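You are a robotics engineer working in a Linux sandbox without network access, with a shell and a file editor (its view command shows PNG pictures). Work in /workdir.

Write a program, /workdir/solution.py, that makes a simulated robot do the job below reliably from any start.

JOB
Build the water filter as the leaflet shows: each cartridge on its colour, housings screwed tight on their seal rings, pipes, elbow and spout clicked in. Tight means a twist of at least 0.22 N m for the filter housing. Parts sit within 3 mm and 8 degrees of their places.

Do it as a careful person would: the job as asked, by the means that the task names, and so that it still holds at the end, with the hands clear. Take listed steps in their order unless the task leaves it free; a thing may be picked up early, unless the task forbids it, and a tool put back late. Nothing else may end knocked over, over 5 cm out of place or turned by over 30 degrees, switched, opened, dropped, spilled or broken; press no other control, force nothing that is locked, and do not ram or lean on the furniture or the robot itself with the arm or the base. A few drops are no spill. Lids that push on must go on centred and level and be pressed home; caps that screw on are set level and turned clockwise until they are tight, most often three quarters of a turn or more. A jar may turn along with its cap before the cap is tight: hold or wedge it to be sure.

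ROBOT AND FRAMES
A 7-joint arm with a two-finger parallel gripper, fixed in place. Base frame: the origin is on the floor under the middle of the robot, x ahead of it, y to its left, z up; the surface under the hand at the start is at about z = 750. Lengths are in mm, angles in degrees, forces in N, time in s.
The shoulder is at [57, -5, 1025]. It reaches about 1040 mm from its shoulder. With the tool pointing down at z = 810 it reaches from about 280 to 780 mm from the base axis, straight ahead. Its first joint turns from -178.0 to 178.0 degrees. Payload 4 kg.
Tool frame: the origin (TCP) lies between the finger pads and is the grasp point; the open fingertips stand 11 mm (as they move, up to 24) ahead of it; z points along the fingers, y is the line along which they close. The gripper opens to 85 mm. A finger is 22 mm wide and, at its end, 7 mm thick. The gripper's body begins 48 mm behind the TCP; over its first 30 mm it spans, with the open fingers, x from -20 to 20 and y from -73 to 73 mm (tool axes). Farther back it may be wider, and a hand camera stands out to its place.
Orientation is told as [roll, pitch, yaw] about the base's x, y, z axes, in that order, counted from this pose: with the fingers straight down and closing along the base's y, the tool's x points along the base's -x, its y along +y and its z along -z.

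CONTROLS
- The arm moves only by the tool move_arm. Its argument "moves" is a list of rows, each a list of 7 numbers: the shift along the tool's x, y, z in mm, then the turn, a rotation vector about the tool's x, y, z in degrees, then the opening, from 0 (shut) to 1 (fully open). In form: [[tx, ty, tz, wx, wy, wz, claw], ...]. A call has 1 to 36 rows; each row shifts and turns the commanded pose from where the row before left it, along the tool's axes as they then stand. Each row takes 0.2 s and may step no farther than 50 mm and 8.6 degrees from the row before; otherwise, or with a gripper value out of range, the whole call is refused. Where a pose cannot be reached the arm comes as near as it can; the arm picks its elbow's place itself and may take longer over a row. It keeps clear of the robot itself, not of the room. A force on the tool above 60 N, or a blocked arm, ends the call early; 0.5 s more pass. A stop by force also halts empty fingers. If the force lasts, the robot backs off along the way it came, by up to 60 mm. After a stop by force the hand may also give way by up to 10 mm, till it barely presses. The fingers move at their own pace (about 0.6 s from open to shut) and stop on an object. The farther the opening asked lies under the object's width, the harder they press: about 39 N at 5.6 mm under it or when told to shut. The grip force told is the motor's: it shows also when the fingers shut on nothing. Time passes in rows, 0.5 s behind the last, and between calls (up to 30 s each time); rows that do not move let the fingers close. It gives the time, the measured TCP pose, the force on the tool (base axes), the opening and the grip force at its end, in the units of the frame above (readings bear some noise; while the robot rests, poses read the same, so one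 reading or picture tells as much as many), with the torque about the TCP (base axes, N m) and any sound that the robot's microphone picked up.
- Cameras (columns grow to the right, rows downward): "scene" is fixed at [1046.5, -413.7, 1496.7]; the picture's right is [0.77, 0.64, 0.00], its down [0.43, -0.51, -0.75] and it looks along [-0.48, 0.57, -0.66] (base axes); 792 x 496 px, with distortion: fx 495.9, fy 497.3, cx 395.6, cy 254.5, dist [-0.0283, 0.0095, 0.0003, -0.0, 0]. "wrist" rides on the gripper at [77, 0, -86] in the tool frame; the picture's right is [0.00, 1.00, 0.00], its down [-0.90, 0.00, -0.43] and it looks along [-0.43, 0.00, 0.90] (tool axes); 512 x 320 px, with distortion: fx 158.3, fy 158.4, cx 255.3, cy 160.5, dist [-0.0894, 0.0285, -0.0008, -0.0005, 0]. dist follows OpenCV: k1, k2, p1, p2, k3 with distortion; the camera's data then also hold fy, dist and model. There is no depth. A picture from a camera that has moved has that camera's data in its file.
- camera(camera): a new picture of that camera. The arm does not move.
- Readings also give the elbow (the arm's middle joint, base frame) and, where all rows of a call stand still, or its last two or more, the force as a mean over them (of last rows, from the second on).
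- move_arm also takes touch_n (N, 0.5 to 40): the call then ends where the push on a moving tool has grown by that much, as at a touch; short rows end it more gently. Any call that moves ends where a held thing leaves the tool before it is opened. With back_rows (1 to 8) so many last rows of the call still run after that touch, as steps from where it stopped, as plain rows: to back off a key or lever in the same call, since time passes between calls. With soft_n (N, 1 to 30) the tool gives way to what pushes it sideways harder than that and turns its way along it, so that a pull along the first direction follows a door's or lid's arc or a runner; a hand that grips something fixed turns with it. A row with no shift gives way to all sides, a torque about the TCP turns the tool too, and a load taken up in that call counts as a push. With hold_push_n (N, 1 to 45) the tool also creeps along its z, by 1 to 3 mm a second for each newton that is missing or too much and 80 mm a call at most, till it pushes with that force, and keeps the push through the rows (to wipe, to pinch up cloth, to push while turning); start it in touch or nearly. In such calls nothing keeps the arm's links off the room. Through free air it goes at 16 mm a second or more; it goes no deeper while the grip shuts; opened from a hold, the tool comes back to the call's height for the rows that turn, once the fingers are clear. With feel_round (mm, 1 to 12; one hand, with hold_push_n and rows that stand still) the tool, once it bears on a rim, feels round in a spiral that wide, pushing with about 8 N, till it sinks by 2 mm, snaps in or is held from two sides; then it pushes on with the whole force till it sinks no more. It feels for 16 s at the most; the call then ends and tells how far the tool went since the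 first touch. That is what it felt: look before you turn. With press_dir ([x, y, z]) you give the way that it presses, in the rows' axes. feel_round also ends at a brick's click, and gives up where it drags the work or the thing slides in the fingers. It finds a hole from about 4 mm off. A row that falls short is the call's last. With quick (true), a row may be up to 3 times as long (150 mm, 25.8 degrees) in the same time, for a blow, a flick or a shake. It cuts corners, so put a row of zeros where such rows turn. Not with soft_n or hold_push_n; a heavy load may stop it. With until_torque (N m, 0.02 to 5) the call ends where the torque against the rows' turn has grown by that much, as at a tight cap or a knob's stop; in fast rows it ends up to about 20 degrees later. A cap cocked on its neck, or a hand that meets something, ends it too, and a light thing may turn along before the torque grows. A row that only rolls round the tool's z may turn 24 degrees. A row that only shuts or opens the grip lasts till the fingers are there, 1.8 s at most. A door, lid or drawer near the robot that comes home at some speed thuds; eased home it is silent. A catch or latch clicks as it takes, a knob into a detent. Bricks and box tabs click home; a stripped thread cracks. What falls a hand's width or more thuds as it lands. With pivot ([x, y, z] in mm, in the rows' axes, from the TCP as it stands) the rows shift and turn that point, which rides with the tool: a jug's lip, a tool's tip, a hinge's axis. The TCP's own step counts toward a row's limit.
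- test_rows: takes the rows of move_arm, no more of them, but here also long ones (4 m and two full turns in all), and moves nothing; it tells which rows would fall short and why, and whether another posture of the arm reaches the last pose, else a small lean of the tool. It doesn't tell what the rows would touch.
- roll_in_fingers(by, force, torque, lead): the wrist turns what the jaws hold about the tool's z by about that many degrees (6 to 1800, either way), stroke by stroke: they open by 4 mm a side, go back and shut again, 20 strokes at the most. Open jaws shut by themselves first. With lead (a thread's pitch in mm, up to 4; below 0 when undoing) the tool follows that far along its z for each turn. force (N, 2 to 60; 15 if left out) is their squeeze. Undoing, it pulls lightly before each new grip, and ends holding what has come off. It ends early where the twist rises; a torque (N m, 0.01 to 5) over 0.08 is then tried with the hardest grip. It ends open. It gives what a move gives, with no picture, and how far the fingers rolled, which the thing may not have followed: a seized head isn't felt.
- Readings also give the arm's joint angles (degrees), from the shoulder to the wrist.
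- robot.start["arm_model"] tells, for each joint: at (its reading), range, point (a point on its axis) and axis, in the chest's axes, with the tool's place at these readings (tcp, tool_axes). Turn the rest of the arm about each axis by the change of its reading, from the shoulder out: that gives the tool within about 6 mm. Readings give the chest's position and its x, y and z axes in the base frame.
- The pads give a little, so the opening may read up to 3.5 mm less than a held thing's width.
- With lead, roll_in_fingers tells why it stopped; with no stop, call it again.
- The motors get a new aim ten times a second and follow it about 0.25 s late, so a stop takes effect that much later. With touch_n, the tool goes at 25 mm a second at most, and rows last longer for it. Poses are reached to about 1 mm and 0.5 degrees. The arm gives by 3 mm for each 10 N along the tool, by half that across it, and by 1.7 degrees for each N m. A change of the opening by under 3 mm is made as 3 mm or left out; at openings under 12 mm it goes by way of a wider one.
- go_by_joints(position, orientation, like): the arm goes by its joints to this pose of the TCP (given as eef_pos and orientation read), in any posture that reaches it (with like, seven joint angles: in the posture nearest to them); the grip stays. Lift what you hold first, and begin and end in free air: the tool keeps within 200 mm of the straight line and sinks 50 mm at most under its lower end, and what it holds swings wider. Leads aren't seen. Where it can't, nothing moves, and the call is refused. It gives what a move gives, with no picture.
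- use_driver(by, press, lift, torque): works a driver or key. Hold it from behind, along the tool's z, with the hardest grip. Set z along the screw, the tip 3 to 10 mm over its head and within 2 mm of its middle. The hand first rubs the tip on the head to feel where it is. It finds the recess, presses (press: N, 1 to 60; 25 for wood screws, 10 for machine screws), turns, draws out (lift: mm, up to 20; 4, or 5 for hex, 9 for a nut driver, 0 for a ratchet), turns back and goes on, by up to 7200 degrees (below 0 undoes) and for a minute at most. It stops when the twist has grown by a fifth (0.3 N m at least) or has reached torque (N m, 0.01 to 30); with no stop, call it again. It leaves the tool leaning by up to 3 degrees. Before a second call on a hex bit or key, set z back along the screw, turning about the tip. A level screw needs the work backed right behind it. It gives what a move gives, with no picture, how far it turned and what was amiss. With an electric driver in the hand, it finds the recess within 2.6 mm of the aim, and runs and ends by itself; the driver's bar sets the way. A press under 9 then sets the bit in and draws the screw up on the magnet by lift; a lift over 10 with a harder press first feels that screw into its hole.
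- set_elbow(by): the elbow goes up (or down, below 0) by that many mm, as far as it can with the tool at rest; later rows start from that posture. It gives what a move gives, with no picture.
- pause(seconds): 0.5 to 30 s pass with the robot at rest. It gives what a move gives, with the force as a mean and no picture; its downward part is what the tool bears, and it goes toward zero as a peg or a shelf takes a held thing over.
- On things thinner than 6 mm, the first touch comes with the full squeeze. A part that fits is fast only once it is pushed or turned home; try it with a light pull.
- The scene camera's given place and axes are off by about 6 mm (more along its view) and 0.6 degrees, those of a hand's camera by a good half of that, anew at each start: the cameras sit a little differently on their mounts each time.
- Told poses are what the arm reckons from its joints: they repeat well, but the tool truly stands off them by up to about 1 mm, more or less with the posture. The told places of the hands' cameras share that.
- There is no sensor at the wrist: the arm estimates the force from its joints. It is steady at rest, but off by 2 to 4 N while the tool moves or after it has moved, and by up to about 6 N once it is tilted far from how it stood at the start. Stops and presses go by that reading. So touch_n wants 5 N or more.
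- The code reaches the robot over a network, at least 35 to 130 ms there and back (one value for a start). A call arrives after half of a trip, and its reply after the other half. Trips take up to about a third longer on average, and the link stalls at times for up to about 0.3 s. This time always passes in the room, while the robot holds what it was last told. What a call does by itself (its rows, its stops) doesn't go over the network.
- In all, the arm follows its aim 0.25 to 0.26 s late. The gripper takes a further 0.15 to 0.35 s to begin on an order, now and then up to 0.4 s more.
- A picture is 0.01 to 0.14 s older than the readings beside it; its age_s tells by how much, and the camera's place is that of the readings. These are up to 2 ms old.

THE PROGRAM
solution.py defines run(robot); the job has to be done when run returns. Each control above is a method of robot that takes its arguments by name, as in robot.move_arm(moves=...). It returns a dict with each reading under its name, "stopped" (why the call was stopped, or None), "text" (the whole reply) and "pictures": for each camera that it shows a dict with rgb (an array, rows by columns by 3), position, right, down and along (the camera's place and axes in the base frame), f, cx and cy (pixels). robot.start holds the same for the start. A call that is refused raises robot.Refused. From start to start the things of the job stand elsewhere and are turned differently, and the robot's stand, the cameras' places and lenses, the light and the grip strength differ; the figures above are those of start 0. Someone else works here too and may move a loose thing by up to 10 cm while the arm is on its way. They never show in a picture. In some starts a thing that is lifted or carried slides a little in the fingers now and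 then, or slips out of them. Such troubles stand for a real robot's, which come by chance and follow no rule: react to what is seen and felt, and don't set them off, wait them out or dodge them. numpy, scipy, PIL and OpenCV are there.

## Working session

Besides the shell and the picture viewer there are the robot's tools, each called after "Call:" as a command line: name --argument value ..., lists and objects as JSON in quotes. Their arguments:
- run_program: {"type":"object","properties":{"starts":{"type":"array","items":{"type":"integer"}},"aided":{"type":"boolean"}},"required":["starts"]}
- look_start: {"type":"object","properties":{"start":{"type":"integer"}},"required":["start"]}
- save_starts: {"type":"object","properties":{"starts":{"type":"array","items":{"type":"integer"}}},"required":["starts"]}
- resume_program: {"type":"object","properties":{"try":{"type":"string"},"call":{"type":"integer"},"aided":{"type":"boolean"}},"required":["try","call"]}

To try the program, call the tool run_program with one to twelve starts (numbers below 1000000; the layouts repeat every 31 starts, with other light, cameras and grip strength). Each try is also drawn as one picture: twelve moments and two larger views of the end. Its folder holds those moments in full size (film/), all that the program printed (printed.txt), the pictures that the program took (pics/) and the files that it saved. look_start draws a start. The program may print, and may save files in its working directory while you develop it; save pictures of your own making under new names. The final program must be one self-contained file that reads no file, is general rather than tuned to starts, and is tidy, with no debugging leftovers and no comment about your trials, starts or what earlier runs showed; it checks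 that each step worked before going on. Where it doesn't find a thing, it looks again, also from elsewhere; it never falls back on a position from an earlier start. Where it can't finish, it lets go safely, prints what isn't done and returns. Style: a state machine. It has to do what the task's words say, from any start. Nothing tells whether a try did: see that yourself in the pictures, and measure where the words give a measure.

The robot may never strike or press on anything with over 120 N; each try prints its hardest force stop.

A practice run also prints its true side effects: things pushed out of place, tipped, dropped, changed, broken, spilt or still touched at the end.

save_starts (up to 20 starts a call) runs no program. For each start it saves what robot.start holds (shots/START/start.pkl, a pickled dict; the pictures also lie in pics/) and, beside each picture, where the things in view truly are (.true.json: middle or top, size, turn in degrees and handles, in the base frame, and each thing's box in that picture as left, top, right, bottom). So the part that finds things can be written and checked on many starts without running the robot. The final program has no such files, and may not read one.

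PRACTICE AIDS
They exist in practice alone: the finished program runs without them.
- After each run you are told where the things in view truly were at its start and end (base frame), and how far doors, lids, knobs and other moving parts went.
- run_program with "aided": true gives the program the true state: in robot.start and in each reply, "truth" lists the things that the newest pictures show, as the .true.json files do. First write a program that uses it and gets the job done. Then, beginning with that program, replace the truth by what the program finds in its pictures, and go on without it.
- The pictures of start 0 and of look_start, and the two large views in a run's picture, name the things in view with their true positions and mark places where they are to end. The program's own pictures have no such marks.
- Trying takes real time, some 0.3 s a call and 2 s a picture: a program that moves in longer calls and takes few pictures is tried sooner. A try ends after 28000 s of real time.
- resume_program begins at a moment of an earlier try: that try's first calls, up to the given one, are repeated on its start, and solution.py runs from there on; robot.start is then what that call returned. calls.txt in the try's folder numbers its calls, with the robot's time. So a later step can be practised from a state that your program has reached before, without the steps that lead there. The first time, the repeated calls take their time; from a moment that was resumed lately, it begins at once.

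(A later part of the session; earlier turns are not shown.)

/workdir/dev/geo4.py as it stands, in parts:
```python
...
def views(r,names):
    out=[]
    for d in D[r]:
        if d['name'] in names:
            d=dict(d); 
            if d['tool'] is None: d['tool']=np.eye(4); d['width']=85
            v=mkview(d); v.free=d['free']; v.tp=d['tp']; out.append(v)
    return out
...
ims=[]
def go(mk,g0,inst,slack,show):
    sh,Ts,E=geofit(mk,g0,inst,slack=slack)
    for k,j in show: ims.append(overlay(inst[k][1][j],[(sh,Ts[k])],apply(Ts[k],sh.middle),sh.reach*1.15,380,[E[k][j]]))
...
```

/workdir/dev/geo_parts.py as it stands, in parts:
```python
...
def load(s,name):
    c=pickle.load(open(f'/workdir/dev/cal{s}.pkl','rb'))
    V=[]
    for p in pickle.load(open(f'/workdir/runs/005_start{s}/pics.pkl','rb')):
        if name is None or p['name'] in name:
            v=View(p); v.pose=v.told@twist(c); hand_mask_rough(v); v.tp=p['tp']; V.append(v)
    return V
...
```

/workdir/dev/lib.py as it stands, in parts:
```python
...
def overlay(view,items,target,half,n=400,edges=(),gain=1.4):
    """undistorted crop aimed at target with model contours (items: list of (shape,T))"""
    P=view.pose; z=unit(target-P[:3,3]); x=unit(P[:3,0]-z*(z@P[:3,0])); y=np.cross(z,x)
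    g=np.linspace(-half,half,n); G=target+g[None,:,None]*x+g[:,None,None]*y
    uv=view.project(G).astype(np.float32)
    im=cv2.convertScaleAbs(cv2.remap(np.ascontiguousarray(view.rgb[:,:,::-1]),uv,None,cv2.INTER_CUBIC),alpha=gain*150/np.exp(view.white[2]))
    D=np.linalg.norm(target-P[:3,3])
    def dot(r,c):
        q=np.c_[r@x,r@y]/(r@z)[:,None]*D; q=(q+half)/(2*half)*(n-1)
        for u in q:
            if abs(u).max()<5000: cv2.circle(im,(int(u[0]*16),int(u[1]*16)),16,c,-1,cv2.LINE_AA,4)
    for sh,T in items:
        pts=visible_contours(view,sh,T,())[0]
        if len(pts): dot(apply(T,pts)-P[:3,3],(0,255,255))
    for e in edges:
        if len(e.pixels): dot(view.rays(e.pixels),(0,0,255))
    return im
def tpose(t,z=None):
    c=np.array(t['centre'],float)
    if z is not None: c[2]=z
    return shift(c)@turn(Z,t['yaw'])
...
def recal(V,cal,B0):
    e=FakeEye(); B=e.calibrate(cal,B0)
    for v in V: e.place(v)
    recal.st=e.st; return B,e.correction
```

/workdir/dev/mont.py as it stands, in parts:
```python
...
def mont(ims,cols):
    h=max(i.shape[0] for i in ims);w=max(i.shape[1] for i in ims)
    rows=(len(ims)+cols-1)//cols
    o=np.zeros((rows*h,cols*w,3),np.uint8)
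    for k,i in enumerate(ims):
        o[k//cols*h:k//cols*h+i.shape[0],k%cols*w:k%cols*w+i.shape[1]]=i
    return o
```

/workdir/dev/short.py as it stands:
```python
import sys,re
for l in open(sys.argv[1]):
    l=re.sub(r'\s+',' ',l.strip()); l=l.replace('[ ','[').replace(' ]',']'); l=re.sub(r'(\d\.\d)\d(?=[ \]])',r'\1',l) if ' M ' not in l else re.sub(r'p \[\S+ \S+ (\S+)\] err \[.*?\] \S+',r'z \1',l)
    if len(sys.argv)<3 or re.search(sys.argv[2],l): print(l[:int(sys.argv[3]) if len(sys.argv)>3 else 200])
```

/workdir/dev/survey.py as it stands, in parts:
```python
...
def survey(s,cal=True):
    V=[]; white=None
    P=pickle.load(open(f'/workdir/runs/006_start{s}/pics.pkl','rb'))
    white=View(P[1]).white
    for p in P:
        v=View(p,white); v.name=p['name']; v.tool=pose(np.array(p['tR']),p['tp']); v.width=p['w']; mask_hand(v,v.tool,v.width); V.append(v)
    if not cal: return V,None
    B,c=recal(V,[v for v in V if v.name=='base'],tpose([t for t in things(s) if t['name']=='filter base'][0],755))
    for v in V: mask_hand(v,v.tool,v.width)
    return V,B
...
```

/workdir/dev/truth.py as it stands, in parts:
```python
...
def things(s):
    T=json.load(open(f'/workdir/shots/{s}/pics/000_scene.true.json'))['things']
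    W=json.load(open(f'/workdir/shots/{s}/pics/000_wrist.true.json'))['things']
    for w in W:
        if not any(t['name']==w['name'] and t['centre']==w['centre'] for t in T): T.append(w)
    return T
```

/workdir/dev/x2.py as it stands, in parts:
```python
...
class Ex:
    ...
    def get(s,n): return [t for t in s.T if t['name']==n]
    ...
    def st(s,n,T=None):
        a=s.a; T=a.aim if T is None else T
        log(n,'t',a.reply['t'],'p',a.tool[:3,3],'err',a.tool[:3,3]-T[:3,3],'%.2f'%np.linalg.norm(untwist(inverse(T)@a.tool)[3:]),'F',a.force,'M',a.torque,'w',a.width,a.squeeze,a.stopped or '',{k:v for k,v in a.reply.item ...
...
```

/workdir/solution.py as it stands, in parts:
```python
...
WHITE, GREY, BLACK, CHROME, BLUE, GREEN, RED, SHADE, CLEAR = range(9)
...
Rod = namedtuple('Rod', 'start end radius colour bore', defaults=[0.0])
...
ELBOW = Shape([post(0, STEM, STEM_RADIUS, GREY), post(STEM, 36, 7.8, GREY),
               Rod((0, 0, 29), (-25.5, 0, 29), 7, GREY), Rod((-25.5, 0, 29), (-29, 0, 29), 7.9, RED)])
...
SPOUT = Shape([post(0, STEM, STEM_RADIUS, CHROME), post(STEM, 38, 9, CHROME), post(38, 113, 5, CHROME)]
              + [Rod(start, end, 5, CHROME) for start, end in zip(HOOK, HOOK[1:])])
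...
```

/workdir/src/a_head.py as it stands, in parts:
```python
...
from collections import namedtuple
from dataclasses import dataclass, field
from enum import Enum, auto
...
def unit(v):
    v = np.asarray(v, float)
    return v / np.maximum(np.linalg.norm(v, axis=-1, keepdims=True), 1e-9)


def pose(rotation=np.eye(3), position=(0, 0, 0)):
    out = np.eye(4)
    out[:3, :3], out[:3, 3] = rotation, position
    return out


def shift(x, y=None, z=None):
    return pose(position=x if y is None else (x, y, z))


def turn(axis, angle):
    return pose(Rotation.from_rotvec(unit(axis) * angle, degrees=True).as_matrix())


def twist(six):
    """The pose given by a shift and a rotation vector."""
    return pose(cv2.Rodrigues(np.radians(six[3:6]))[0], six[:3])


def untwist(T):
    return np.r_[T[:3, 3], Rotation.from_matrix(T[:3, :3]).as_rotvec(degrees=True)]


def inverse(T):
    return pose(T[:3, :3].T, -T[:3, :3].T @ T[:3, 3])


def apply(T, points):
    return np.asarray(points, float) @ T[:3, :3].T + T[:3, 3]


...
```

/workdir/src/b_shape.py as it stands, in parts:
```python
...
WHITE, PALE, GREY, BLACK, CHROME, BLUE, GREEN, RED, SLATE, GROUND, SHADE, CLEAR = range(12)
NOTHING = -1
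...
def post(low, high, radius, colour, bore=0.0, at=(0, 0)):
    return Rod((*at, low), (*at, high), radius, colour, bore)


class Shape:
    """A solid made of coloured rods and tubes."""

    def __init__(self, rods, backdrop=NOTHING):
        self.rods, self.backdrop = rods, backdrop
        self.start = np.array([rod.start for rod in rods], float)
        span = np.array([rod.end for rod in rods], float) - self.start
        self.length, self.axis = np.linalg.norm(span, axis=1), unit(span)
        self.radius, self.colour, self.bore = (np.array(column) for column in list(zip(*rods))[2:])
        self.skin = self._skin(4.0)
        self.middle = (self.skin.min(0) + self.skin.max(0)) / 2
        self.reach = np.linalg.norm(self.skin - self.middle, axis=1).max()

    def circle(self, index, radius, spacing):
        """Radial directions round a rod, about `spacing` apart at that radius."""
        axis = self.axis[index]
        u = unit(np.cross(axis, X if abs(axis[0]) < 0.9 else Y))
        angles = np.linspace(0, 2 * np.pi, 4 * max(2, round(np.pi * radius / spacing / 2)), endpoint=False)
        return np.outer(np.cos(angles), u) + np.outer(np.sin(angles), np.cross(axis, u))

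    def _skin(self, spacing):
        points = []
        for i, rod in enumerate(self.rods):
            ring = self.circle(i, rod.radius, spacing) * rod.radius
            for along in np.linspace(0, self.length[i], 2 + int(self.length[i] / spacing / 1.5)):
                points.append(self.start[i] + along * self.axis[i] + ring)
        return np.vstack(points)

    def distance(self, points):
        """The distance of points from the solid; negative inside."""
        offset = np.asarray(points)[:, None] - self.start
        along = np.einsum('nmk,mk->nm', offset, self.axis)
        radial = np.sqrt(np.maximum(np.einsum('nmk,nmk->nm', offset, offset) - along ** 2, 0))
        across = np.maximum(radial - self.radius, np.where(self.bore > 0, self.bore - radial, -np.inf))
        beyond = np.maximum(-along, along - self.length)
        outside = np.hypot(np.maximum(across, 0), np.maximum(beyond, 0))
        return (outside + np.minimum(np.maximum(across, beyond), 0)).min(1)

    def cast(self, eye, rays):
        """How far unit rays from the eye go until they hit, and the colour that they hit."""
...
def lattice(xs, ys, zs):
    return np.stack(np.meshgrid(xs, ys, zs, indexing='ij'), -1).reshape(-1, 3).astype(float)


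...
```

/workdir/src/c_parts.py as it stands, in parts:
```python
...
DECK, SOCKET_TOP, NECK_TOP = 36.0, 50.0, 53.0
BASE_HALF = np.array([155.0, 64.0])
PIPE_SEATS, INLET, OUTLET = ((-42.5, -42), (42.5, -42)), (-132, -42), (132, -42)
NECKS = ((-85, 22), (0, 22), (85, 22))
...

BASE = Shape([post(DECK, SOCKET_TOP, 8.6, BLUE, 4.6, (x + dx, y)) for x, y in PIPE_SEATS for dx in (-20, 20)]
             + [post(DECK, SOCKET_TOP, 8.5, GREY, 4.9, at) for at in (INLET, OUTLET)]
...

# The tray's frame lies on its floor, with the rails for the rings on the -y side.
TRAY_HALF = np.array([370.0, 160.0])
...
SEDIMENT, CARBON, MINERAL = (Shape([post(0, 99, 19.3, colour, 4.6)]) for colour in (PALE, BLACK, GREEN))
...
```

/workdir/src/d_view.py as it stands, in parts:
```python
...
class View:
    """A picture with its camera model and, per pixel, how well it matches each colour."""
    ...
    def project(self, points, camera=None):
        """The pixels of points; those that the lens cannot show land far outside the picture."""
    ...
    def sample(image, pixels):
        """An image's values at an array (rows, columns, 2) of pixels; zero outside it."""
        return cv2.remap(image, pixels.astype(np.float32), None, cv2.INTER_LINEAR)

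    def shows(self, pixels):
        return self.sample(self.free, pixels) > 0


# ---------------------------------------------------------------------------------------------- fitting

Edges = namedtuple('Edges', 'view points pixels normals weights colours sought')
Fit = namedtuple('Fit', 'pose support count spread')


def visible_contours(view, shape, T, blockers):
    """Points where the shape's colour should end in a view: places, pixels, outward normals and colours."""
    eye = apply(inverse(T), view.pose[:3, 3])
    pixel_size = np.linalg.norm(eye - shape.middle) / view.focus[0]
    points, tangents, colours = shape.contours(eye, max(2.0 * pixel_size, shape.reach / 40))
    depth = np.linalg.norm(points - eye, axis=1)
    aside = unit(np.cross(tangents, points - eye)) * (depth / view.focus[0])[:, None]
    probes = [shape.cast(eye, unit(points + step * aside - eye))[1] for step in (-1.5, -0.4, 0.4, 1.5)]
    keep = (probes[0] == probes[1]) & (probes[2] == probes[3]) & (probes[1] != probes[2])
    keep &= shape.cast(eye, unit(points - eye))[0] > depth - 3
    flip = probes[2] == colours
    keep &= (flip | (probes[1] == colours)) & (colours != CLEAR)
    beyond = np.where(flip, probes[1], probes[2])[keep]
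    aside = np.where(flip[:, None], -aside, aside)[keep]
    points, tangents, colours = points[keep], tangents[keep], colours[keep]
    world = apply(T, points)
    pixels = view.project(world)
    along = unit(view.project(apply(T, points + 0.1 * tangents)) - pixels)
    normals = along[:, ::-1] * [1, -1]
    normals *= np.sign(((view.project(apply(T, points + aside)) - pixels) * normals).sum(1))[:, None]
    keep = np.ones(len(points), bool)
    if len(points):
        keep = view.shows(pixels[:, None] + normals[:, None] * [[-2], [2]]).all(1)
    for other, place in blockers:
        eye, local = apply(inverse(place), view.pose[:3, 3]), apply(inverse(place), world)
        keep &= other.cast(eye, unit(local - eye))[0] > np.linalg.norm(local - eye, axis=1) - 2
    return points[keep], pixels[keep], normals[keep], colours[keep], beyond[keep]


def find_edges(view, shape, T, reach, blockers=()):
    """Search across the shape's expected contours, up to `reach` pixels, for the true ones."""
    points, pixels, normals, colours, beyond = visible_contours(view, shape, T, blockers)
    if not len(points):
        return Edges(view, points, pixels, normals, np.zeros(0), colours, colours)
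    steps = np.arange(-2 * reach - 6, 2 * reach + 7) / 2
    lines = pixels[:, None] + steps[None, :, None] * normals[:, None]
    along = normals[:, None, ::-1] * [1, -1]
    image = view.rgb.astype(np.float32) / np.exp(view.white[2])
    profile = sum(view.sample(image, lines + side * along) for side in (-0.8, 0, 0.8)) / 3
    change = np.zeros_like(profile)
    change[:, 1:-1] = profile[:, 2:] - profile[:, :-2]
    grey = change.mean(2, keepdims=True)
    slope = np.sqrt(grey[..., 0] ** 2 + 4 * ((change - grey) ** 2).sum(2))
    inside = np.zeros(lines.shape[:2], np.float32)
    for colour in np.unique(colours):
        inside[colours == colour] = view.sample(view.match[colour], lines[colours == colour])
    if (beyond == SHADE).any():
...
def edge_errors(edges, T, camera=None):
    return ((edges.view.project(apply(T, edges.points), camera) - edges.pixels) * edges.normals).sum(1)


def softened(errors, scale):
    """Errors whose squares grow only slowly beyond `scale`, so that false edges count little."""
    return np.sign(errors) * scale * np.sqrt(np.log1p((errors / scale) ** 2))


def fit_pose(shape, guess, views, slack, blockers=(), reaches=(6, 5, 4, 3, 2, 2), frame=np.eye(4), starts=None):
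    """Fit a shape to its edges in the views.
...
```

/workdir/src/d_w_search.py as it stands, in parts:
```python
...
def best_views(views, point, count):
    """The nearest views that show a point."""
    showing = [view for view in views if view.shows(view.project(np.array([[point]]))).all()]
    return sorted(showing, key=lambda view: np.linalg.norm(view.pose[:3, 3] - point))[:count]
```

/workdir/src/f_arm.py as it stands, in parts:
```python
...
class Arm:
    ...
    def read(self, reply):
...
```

View /workdir/dev/z.png

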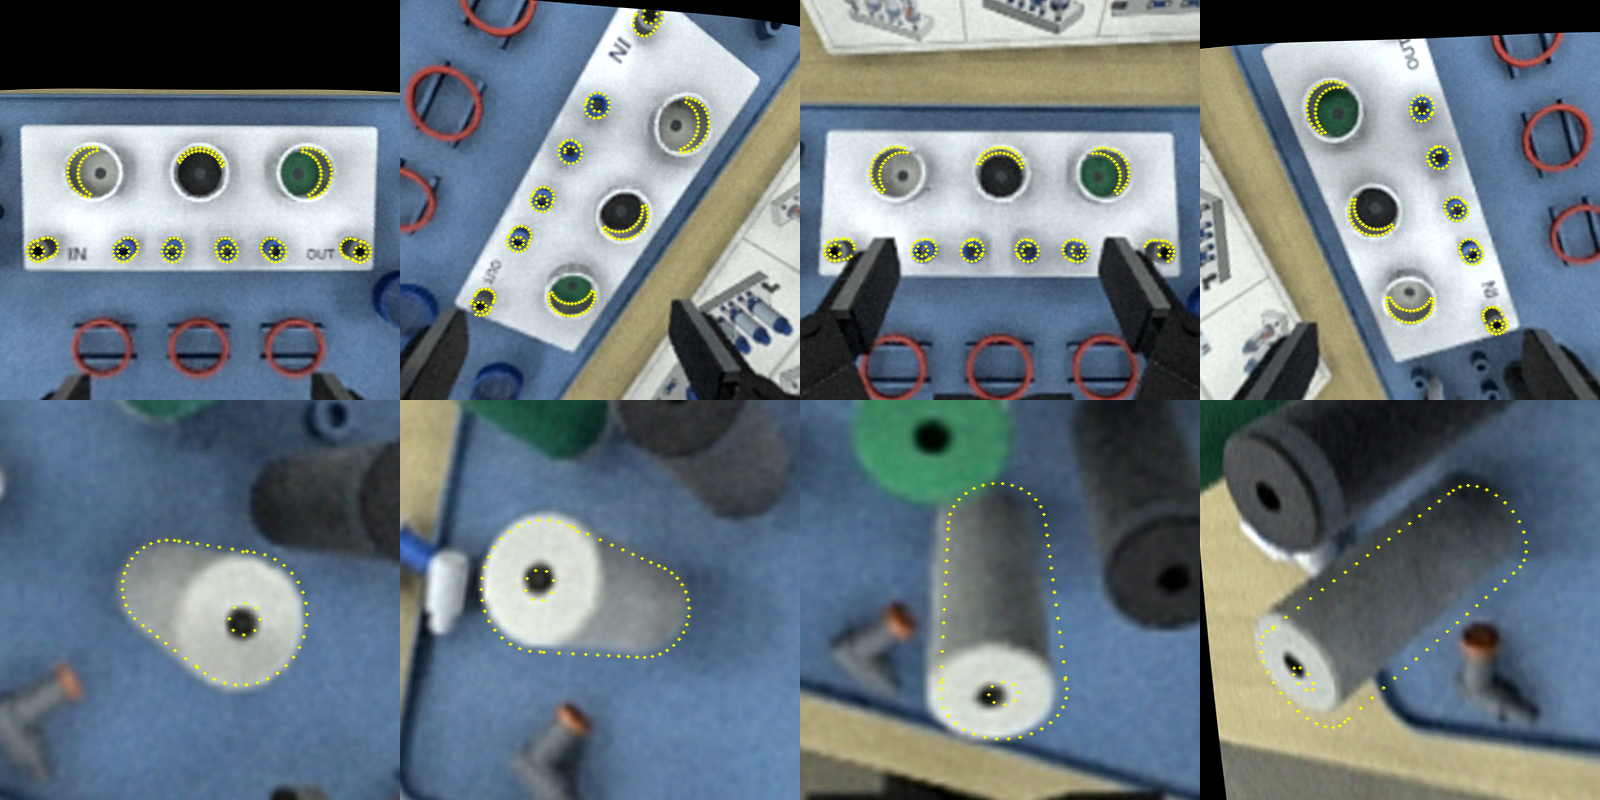

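```bash
cd /workdir; python3 - <<'EOF'
p='src/b_shape.py'; s=open(p).read()
s=s.replace('''    """A solid made of coloured rods and tubes."""

    def __init__(self, rods, backdrop=NOTHING):
''','''    """A solid made of coloured rods and tubes; blocks are points on further convex pieces, which only take up room."""

    def __init__(self, rods, blocks=(), backdrop=NOTHING):
''').replace('''        self.skin = self._skin(4.0)
''','''        self.pieces = [self.mantle(i, 4.0) for i in range(len(rods))] + list(blocks)
        self.skin = np.vstack(self.pieces)
''')
a=s.index("    def _skin"); b=s.index("    def distance")
s=s[:a]+'''    def mantle(self, index, spacing):
        """Points on a rod's surface."""
        rod = self.rods[index]
        line = np.linspace(rod.start, rod.end, 2 + int(self.length[index] / spacing / 1.5))
        return (line[:, None] + rod.radius * self.circle(index, rod.radius, spacing)).reshape(-1, 3)

'''+s[b:]
open(p,'w').write(s)
p='src/c_parts.py'; s=open(p).read()
a=s.index("BASE = Shape"); b=s.index("# The tray's frame")
s=s[:a]+'''PORTS = ([post(DECK, SOCKET_TOP, 8.6, BLUE, 4.6, (x + dx, y)) for x, y in PIPE_SEATS for dx in (-20, 20)]
         + [post(DECK, SOCKET_TOP, 8.5, GREY, 4.9, at) for at in (INLET, OUTLET)]
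         + [post(DECK, NECK_TOP, 23.5, WHITE, 20.1, at) for at in NECKS])
BASE = Shape(PORTS + [post(DECK, DECK + 0.1, port.bore, SHADE, at=port.start[:2]) for port in PORTS], backdrop=WHITE,
             blocks=[np.vstack([lattice(np.linspace(-155, 155, 45), np.linspace(-64, 64, 19), [DECK])]
                               + [outline(*BASE_HALF, z, 7) for z in (0, 9, 18, 27)])])

'''+s[b:]
open(p,'w').write(s)
p='src/d_view.py'; s=open(p).read()
s=s.replace("& (colours != CLEAR)","& (colours < SHADE)")
s=s.replace('''    for other, place in blockers:
        eye, local = apply(inverse(place), view.pose[:3, 3]), apply(inverse(place), world)
        keep &= other.cast(eye, unit(local - eye))[0] > np.linalg.norm(local - eye, axis=1) - 2
''','').replace(", blockers=()","").replace(", blockers","")
s=s.replace('''    def shows(self, pixels):
        return self.sample(self.free, pixels) > 0
''','''    def shows(self, pixels):
        return self.sample(self.free, pixels) > 0

    def without(self, pieces):
        """The same view with the pixels left out that convex pieces (arrays of points) cover."""
        view = copy(self)
        view.free = self.free.copy()
        for points in pieces:
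            points = points[(points - self.pose[:3, 3]) @ self.pose[:3, 2] > 5]
            if len(points):
                outline = cv2.convexHull(np.int32(self.project(points) * 8))
                cv2.fillConvexPoly(view.free, outline, 0, shift=3)
                cv2.polylines(view.free, [outline], True, 0, 2, shift=3)
        return view
''')
open(p,'w').write(s)
EOF
sed -i 's/^from dataclasses/from copy import copy\nfrom dataclasses/' src/a_head.py; sed -i 's/visible_contours(view,sh,T,())/visible_contours(view,sh,T)/' dev/lib.py
sed -i "s/if v.name=='base'\],tpose/if v.name in CAL],tpose/; s/^LAY=/CAL=('base','survey')\nLAY=/" dev/survey.py
cat > dev/t.py <<'EOF'
exec(open('/workdir/dev/survey.py').read().split("if __name")[0])
for s in (3,6,26,1,22):
  for CAL in (('base',),('base','survey')):
    t0=time.time(); V,B=survey(s); C=[v for v in V if v.name=='base']
    t=tpose([t for t in things(s) if t['name']=='filter base'][0],755)
    T=tpose([t for t in things(s) if t['name']=='sediment cartridge'][0],754.7)
    print(s,untwist(inverse(C[0].told)@C[0].pose),untwist(inverse(t)@B)[[0,1,2,5]],'%.2f %.2f'%(fit_pose(BASE,B,C,[.01]*6,reaches=(2,)).support,fit_pose(SEDIMENT,T,best_views(V[1:],T[:3,3],5),[3,3,.3,.1,.1,.1]).support),abs(recal.st[12:].reshape(-1,6)[:,:3]).max().round(2),'%.0fs'%(time.time()-t0))
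EOF
python3 dev/t.py
```

```text
3 [ 2.63  0.94 -9.53 -0.21  0.01 -0.35] [-0.66  0.67 -0.33 -0.22] 0.84 0.97 0.34 2s
3 [ 2.99  1.37 -9.53 -0.1  -0.06 -0.46] [-0.62  0.68 -0.37 -0.12] 0.84 0.97 0.36 6s
6 [ 2.89 -0.03 -6.91  0.04 -0.07 -0.19] [-2.18  0.12 -0.46  0.03] 0.85 0.90 0.32 2s
6 [ 2.64  0.09 -7.03  0.05  0.04 -0.19] [-2.29  0.04 -0.6   0.1 ] 0.85 0.90 0.43 6s
26 [-0.32 -2.55  1.27 -0.22 -0.59  0.94] [ 0.45 -0.11 -1.09 -1.18] 0.87 0.33 0.79 2s
26 [-0.76 -2.75  0.92 -0.34 -0.18 -0.03] [ 0.26  0.   -1.01 -0.13] 0.81 0.89 1.56 6s
1 [-0.61 -0.02 -6.01 -0.37  0.07 -0.13] [ 0.97  0.89 -0.28 -0.15] 0.84 0.89 0.23 2s
1 [-0.34 -0.15 -5.96 -0.38 -0.02 -0.05] [ 0.98  0.67 -0.44 -0.23] 0.84 0.87 0.43 6s
22 [ 1.44  4.01 -1.21  0.15  0.23 -0.43] [ 1.09 -1.07 -0.41  0.02] 0.88 0.95 0.33 2s
22 [ 1.82  3.96 -1.03  0.13  0.12 -0.35] [ 0.99 -1.06 -0.5  -0.05] 0.88 0.96 0.42 6s
```

```bash
cd /workdir; cat > dev/t.py <<'EOF'
exec(open('/workdir/dev/survey.py').read().split("if __name")[0])
def fit2(V,sh,B0,sf,sk,sc,own):
    sl=np.r_[5,5,.3,.05,.05,2,5,5,8,.6,.6,.6,sf,sk,sc,sc,.3,np.tile(own,len(V))]; x=np.zeros(len(sl))
    f0,l0,c0=V[0].focus.copy(),V[0].lens.copy(),V[0].centre.copy()
    def setv(x):
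        for v,o in zip(V,x[17:].reshape(-1,6)): v.pose=v.told@twist(x[6:12])@twist(o); v.focus=f0*(1+x[12]/100); v.lens=l0+[x[13]/100,0,0,0,0]; v.centre=c0+x[14:16]
    for reach in (6,4,3,2,2):
        setv(x); E=[find_edges(v,sh,B0@twist(x[:6]),reach) for v in V]
        def res(x):
            setv(x); return np.concatenate([softened(edge_errors(e,B0@twist(x[:6]))+x[16],reach/4)*np.sqrt(e.weights)/.5 for e in E]+[x/sl])
        x=least_squares(res,x,max_nfev=4,x_scale=sl).x
    print(x[6:12],x[12:17],'%.1f'%(res(x)**2).sum(), abs(x[17:].reshape(-1,6)).max(0).round(2)); setv(x*0); return x
for s in (26,22):
    V,B=survey(s); V=[v for v in V if v.name!='start']
    for a in((.001,.001,.001,[.3]*3+[.04]*3),(1,2,2,[.3]*3+[.04]*3),(.001,.001,.001,[.3]*3+[.2]*3)): x=fit2(V,BASE,B,*a)
    if s==26: print(x[17:].reshape(-1,6))
print([round(p.get('age_s',-1),2) for p in pickle.load(open('/workdir/runs/006_start26/pics.pkl','rb'))])
EOF
python3 dev/t.py
```

```text
[-0.81 -3.03  1.31 -0.38 -0.17 -0.02] [ 0. -0. -0. -0.  0.] 1166.2 [1.62 1.1  0.45 0.08 0.14 0.04]
[-1.61 -3.58  0.8  -0.33 -0.23  0.  ] [ 0.41 -0.16 -0.77 -0.47 -0.  ] 1151.7 [1.56 0.99 0.3  0.08 0.14 0.03]
[-0.85 -2.58  1.19 -0.29 -0.17 -0.03] [ 0.   -0.   -0.   -0.    0.01] 1063.5 [0.3  0.22 0.23 0.36 0.49 0.15]
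[[ 0.04  0.07 -0.04 -0.12  0.12  0.15]
 [ 0.16 -0.18  0.16 -0.02  0.05  0.06]
 [-0.03  0.07 -0.07 -0.08 -0.02 -0.08]
 [-0.3  -0.22  0.07  0.36 -0.49 -0.09]
 [-0.   -0.03 -0.23  0.06  0.    0.05]
 [ 0.01  0.09  0.01 -0.06  0.16 -0.12]
 [-0.06 -0.06  0.   -0.01  0.08 -0.01]
 [ 0.01  0.03 -0.04  0.03  0.12  0.04]
 [ 0.12  0.06  0.   -0.01  0.08 -0.01]
 [ 0.01 -0.05  0.    0.05  0.02  0.02]
 [ 0.01  0.03  0.09  0.01  0.02  0.03]
 [-0.03  0.1  -0.02  0.01 -0.07 -0.07]
 [ 0.14 -0.01 -0.04 -0.14 -0.18 -0.03]
 [-0.    0.01 -0.01 -0.04 -0.01 -0.01]
 [-0.07  0.07  0.11 -0.07  0.09  0.07]]
[ 1.74  3.74 -0.83  0.09  0.14 -0.34] [ 0. -0. -0. -0.  0.] 1283.1 [0.33 0.4  0.23 0.03 0.02 0.03]
[ 0.83  2.96 -1.72  0.13  0.08 -0.32] [ 0.51 -0.05 -0.83 -0.58 -0.  ] 1255.6 [0.28 0.29 0.2  0.02 0.03 0.03]
[ 1.74  3.76 -1.11  0.11  0.14 -0.36] [ 0. -0. -0. -0. -0.] 1264.4 [0.21 0.16 0.16 0.15 0.1  0.15]
[0.11, 0.13, 0.13, 0.11, 0.12, 0.13, 0.14, 0.12, 0.13, 0.14, 0.11, 0.13, 0.14, 0.14, 0.11, 0.12]
```

```bash
cd /workdir
cat > dev/t.py <<'EOF'
exec(open('/workdir/dev/geo4.py').read().split("if __name")[0])
V=views(29,['filter spout']); c=np.array([600,-96,766.])
best=max([fit_pose(SPOUT,shift(c)@turn(Z,a)@turn(Y,b)@shift(-SPOUT.middle),V,[5,5,4,10,10,10]) for a in (-53,37,127,217) for b in(90,-90)],key=lambda f:f.support); print(best.support)
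T=best.pose
for v in V: ims.append(overlay(v,[(SPOUT,T)],apply(T,SPOUT.middle),85,520))
for v in V: ims.append(overlay(v,[],apply(T,[0,0,30]),38,520))
cv2.imwrite('dev/z.png',mont(ims,3))
EOF
python3 dev/t.py
```

```text
0.7369800428920987
```

View /workdir/dev/z.png

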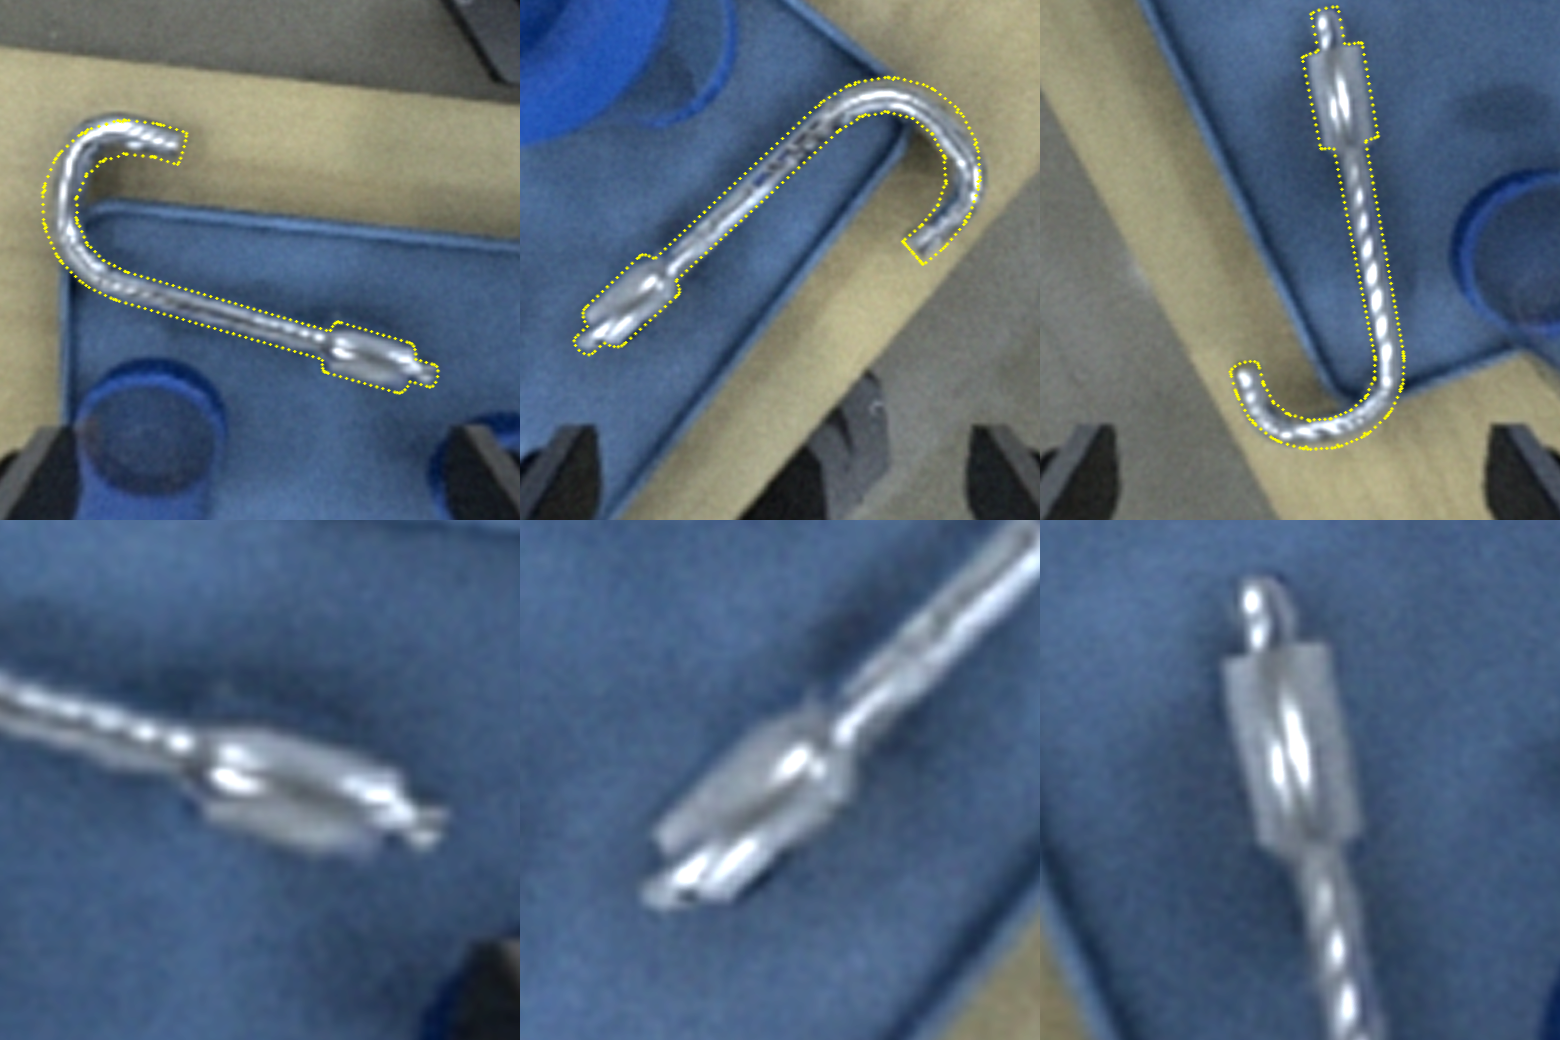

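```bash
cd /workdir; python3 - <<'EOF'
p='src/d_view.py'; s=open(p).read()
s=s.replace('''    profile = sum(''','''    if CHROME in shape.colour:
        image = np.minimum(image, 0.8)  # highlights would outshine the true edges
    profile = sum(''')
open(p,'w').write(s)
EOF
cat > dev/t.py <<'EOF'
exec(open('/workdir/dev/geo4.py').read().split("if __name")[0])
def mkspout(g):
    s,rs,c,rc,rt,zt,R,ze=g
    a=np.radians(np.linspace(0,180,9)); arc=[(0,-R+R*np.cos(t),zt+R*np.sin(t)) for t in a]+[(0,-2*R,ze)]
    return Shape([post(0,s,rs,CHROME),post(s,c,rc,CHROME),post(c,zt,rt,CHROME)]+[Rod(p,q,rt,CHROME) for p,q in zip(arc,arc[1:])])
def init(sh,s,n,ax):
    t=[t for t in things(s) if t['name']==n][0]; V=views(s,[n])
    best=max([fit_pose(sh,tpose(t)@turn(Z,a)@turn(ax,b)@shift(-sh.middle),V,[5,5,4,10,10,10]) for a in (0,90,180,270) for b in(90,-90)],key=lambda f:f.support); print(n,best.support); return best.pose,V
go(mkspout,[11,4.2,39,10,5,114,25,105],[init(SPOUT,29,'filter spout',Y)],[3,3,3,8,8,8],[(0,0),(0,2)])
go(mkelbow,[36,11,4.2,7.9,29,7,25.5,29,7.9],[init(ELBOW,s,'inlet elbow',X) for s in(29,18)],[3,3,3,8,8,8],[(0,0),(0,1),(0,2),(1,0),(1,1),(1,2)])
cv2.imwrite('dev/z.png',mont(ims,4))
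EOF
python3 dev/t.py
```

```text
filter spout 0.7332609567053358
[ 10.24   2.92  37.05   7.55   3.72 111.08  25.3  105.17] med 0.37722218785083517
   [600.75 -96.75 769.59] [ 0.56 -0.83  0.  ] [ 0.76 -0.9   0.14 -0.1   0.38  0.1 ]
inlet elbow 0.8151681937363854
inlet elbow 0.8318925138239527
[35.45 11.45  4.46  7.75 28.67  7.01 25.39 29.12  7.82] med 0.2567325281235803
   [119.01 341.01 757.14] [-0.94  0.33  0.05] [-0.33  0.05 -0.24 -0.37  3.99 -0.  ]
   [277.92 571.71 763.57] [0.67 0.75 0.  ] [ 0.38  0.29  0.01 -1.8   1.72  0.09]
```

View /workdir/dev/z.png

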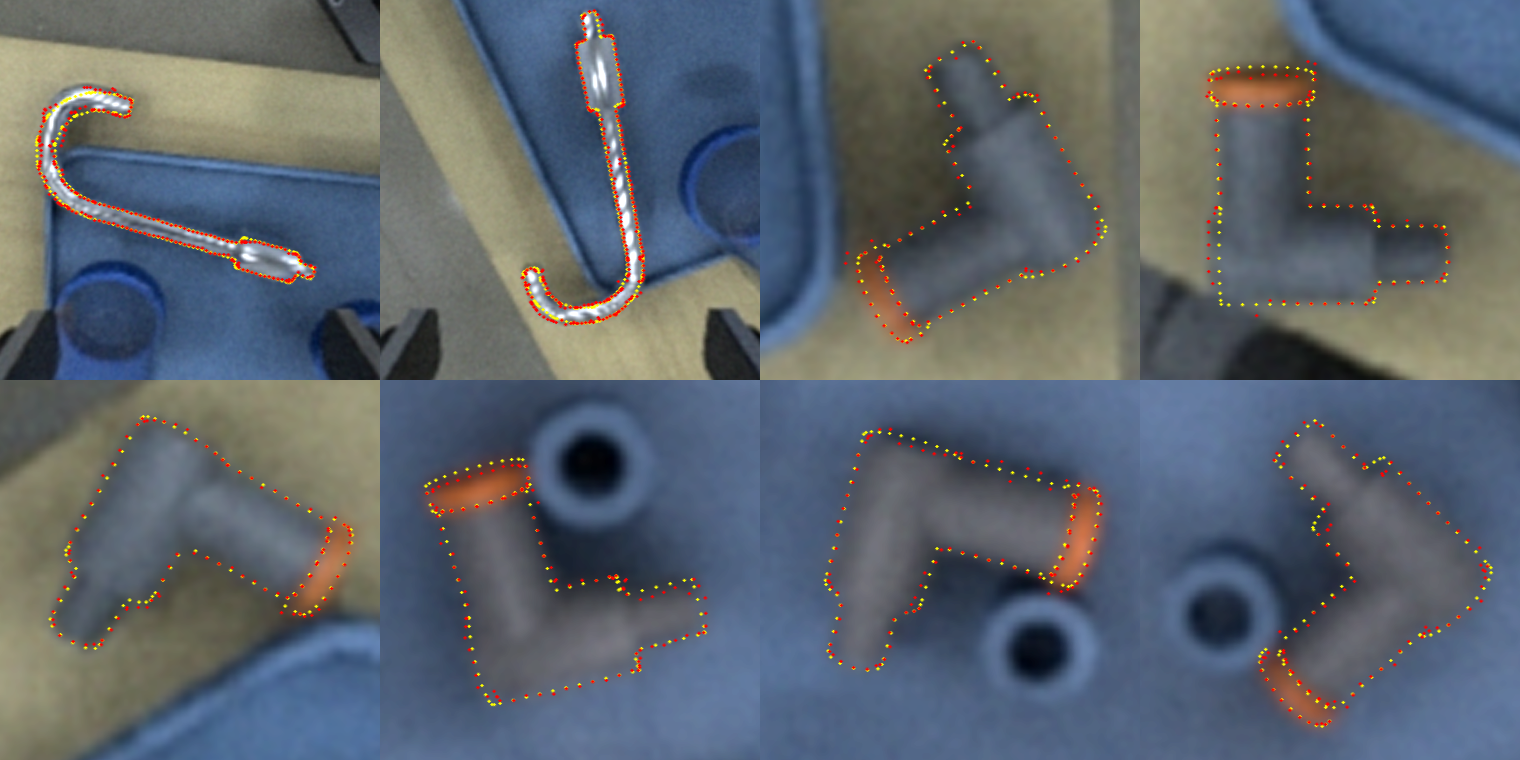

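```bash
cd /workdir; python3 - <<'EOF'
p='src/d_view.py'; s=open(p).read()
s=s.replace('''        image = np.minimum(image, 0.8)  # highlights would outshine the true edges
''','''        image *= (0.55 / (image.mean(2, keepdims=True) + 0.02)) ** 0.85  # highlights would outshine the true edges
''')
open(p,'w').write(s)
EOF
sed -i '/^go(mkelbow/d' dev/t.py; python3 dev/t.py; sed -i 's/\*\* 0.85  # high/** 1.0  # high/' src/d_view.py;  python3 dev/t.py
```

```text
filter spout 0.6959292634819164
[ 10.43   3.25  37.7    8.13   4.06 111.59  25.1  106.08] med 0.37488298809679454
   [600.31 -96.44 769.1 ] [ 0.55 -0.83  0.  ] [ 0.31 -0.39  0.01 -0.34 -0.55 -0.02]
filter spout 0.6870148260668327
[ 10.38   3.29  37.67   8.16   4.11 111.5   25.1  106.11] med 0.3741184379716256
   [600.32 -96.43 769.08] [ 0.55 -0.83  0.  ] [ 0.3  -0.37  0.02 -0.34 -0.46 -0.03]
```

```bash
cd /workdir; python3 dev/short.py runs/007_start29/log.txt '^(ins|pull|back)' | cut -c1-120 | tail -14; python3 - <<'EOF'
import pickle,numpy as np
st=pickle.load(open('/workdir/shots/0/start.pkl','rb')); print(st['arm_model']['range'],st.keys())
exec(open('/workdir/dev/survey.py').read().split("if __name")[0])
ims=[]
for s in (1,16):
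    V,B=survey(s,False); L=[t for t in things(s) if 'leaflet' in t['name']]; print(L)
T=shift(733,426,750)@turn(Z,-46); P=pickle.load(open('runs/005_start29/pics.pkl','rb')); v=View(P[0]); v.pose=v.told@twist([-1.5,1.6,-4.5,.14,.15,-.1])
im=np.ascontiguousarray(cv2.resize(cv2.convertScaleAbs(v.rgb[:,:,::-1],alpha=1.3),None,fx=2,fy=2))
for y0 in (-96,):
  for u in np.linspace(0,1,8):
    for x in np.linspace(-210,210,8):
        p=v.project(apply(T,np.array([[x,y0+135*u,265*u]])))[0]*2+.5; cv2.circle(im,tuple(np.int32(p)),2,(0,0,255),-1)
cv2.imwrite('dev/z.png',im)
EOF
```

```text
ins t 69.8 z 836.3 F [-0.86 0.09 11.12] M [-0.12 0.16 0.34] w 56.0 33.8
ins t 71.0 z 836.1 F [-1.18 0.33 13.2] M [-0.27 0.19 0.32] w 56.0 33.6
ins t 72.2 z 835.6 F [-1.99 -0.02 14.92] M [-0.26 0.17 0.33] w 56.0 34.3
ins t 73.3 z 831.9 F [-0.77 0.32 12.61] M [-0.15 0.27 0.26] w 56.0 33.9 {'heard': 'snap'}
ins t 74.5 z 831.8 F [-0.91 1.13 13.91] M [-0.2 0.25 0.39] w 56.0 34.0
ins t 75.7 z 831.8 F [-1.84 0.53 17.47] M [-0.15 0.32 0.34] w 56.0 34.4
ins t 76.8 z 831.8 F [-2.32 0.22 19.24] M [-0.27 0.23 0.33] w 56.0 33.7
ins t 78.0 z 831.7 F [-3.26 -0.44 22.85] M [-0.21 0.28 0.37] w 56.0 34.0
ins t 79.2 z 831.7 F [-3.86 -0.88 24.71] M [-0.17 0.3 0.28] w 56.0 33.7
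back t 80.5 z 831.7 F [-0.07 0.52 15.21] M [-0.07 0.24 0.33] w 56.0 33.7
pull t 81.7 z 831.7 F [0.84 1.1 11.48] M [-0.02 0.23 0.39] w 56.0 33.9
pull t 82.9 z 831.7 F [1.34 1.45 9.52] M [0. 0.23 0.35] w 56.0 33.6
pull t 84.0 z 831.7 F [2.27 2.09 5.83] M [-0.06 0.13 0.38] w 56.0 34.0
pull t 85.2 z 831.7 F [1.47 2.67 4.32] M [-0.14 0.04 0.21] w 56.0 33.6
[[-175.0, 175.0], [-126.0, 126.0], [-175.0, 175.0], [2.0, 145.0], [-175.0, 175.0], [-117.0, 117.0], [-175.0, 175.0]] dict_keys(['stopped', 'text', 't', 'eef_pos', 'orientation', 'wrist_force', 'wrist_torque', 'grip_width', 'gripper_force', 'joint angles', 'elbow', 'chest position', 'chest axes', 'pictures', 'arm_model'])
[]
[]
```

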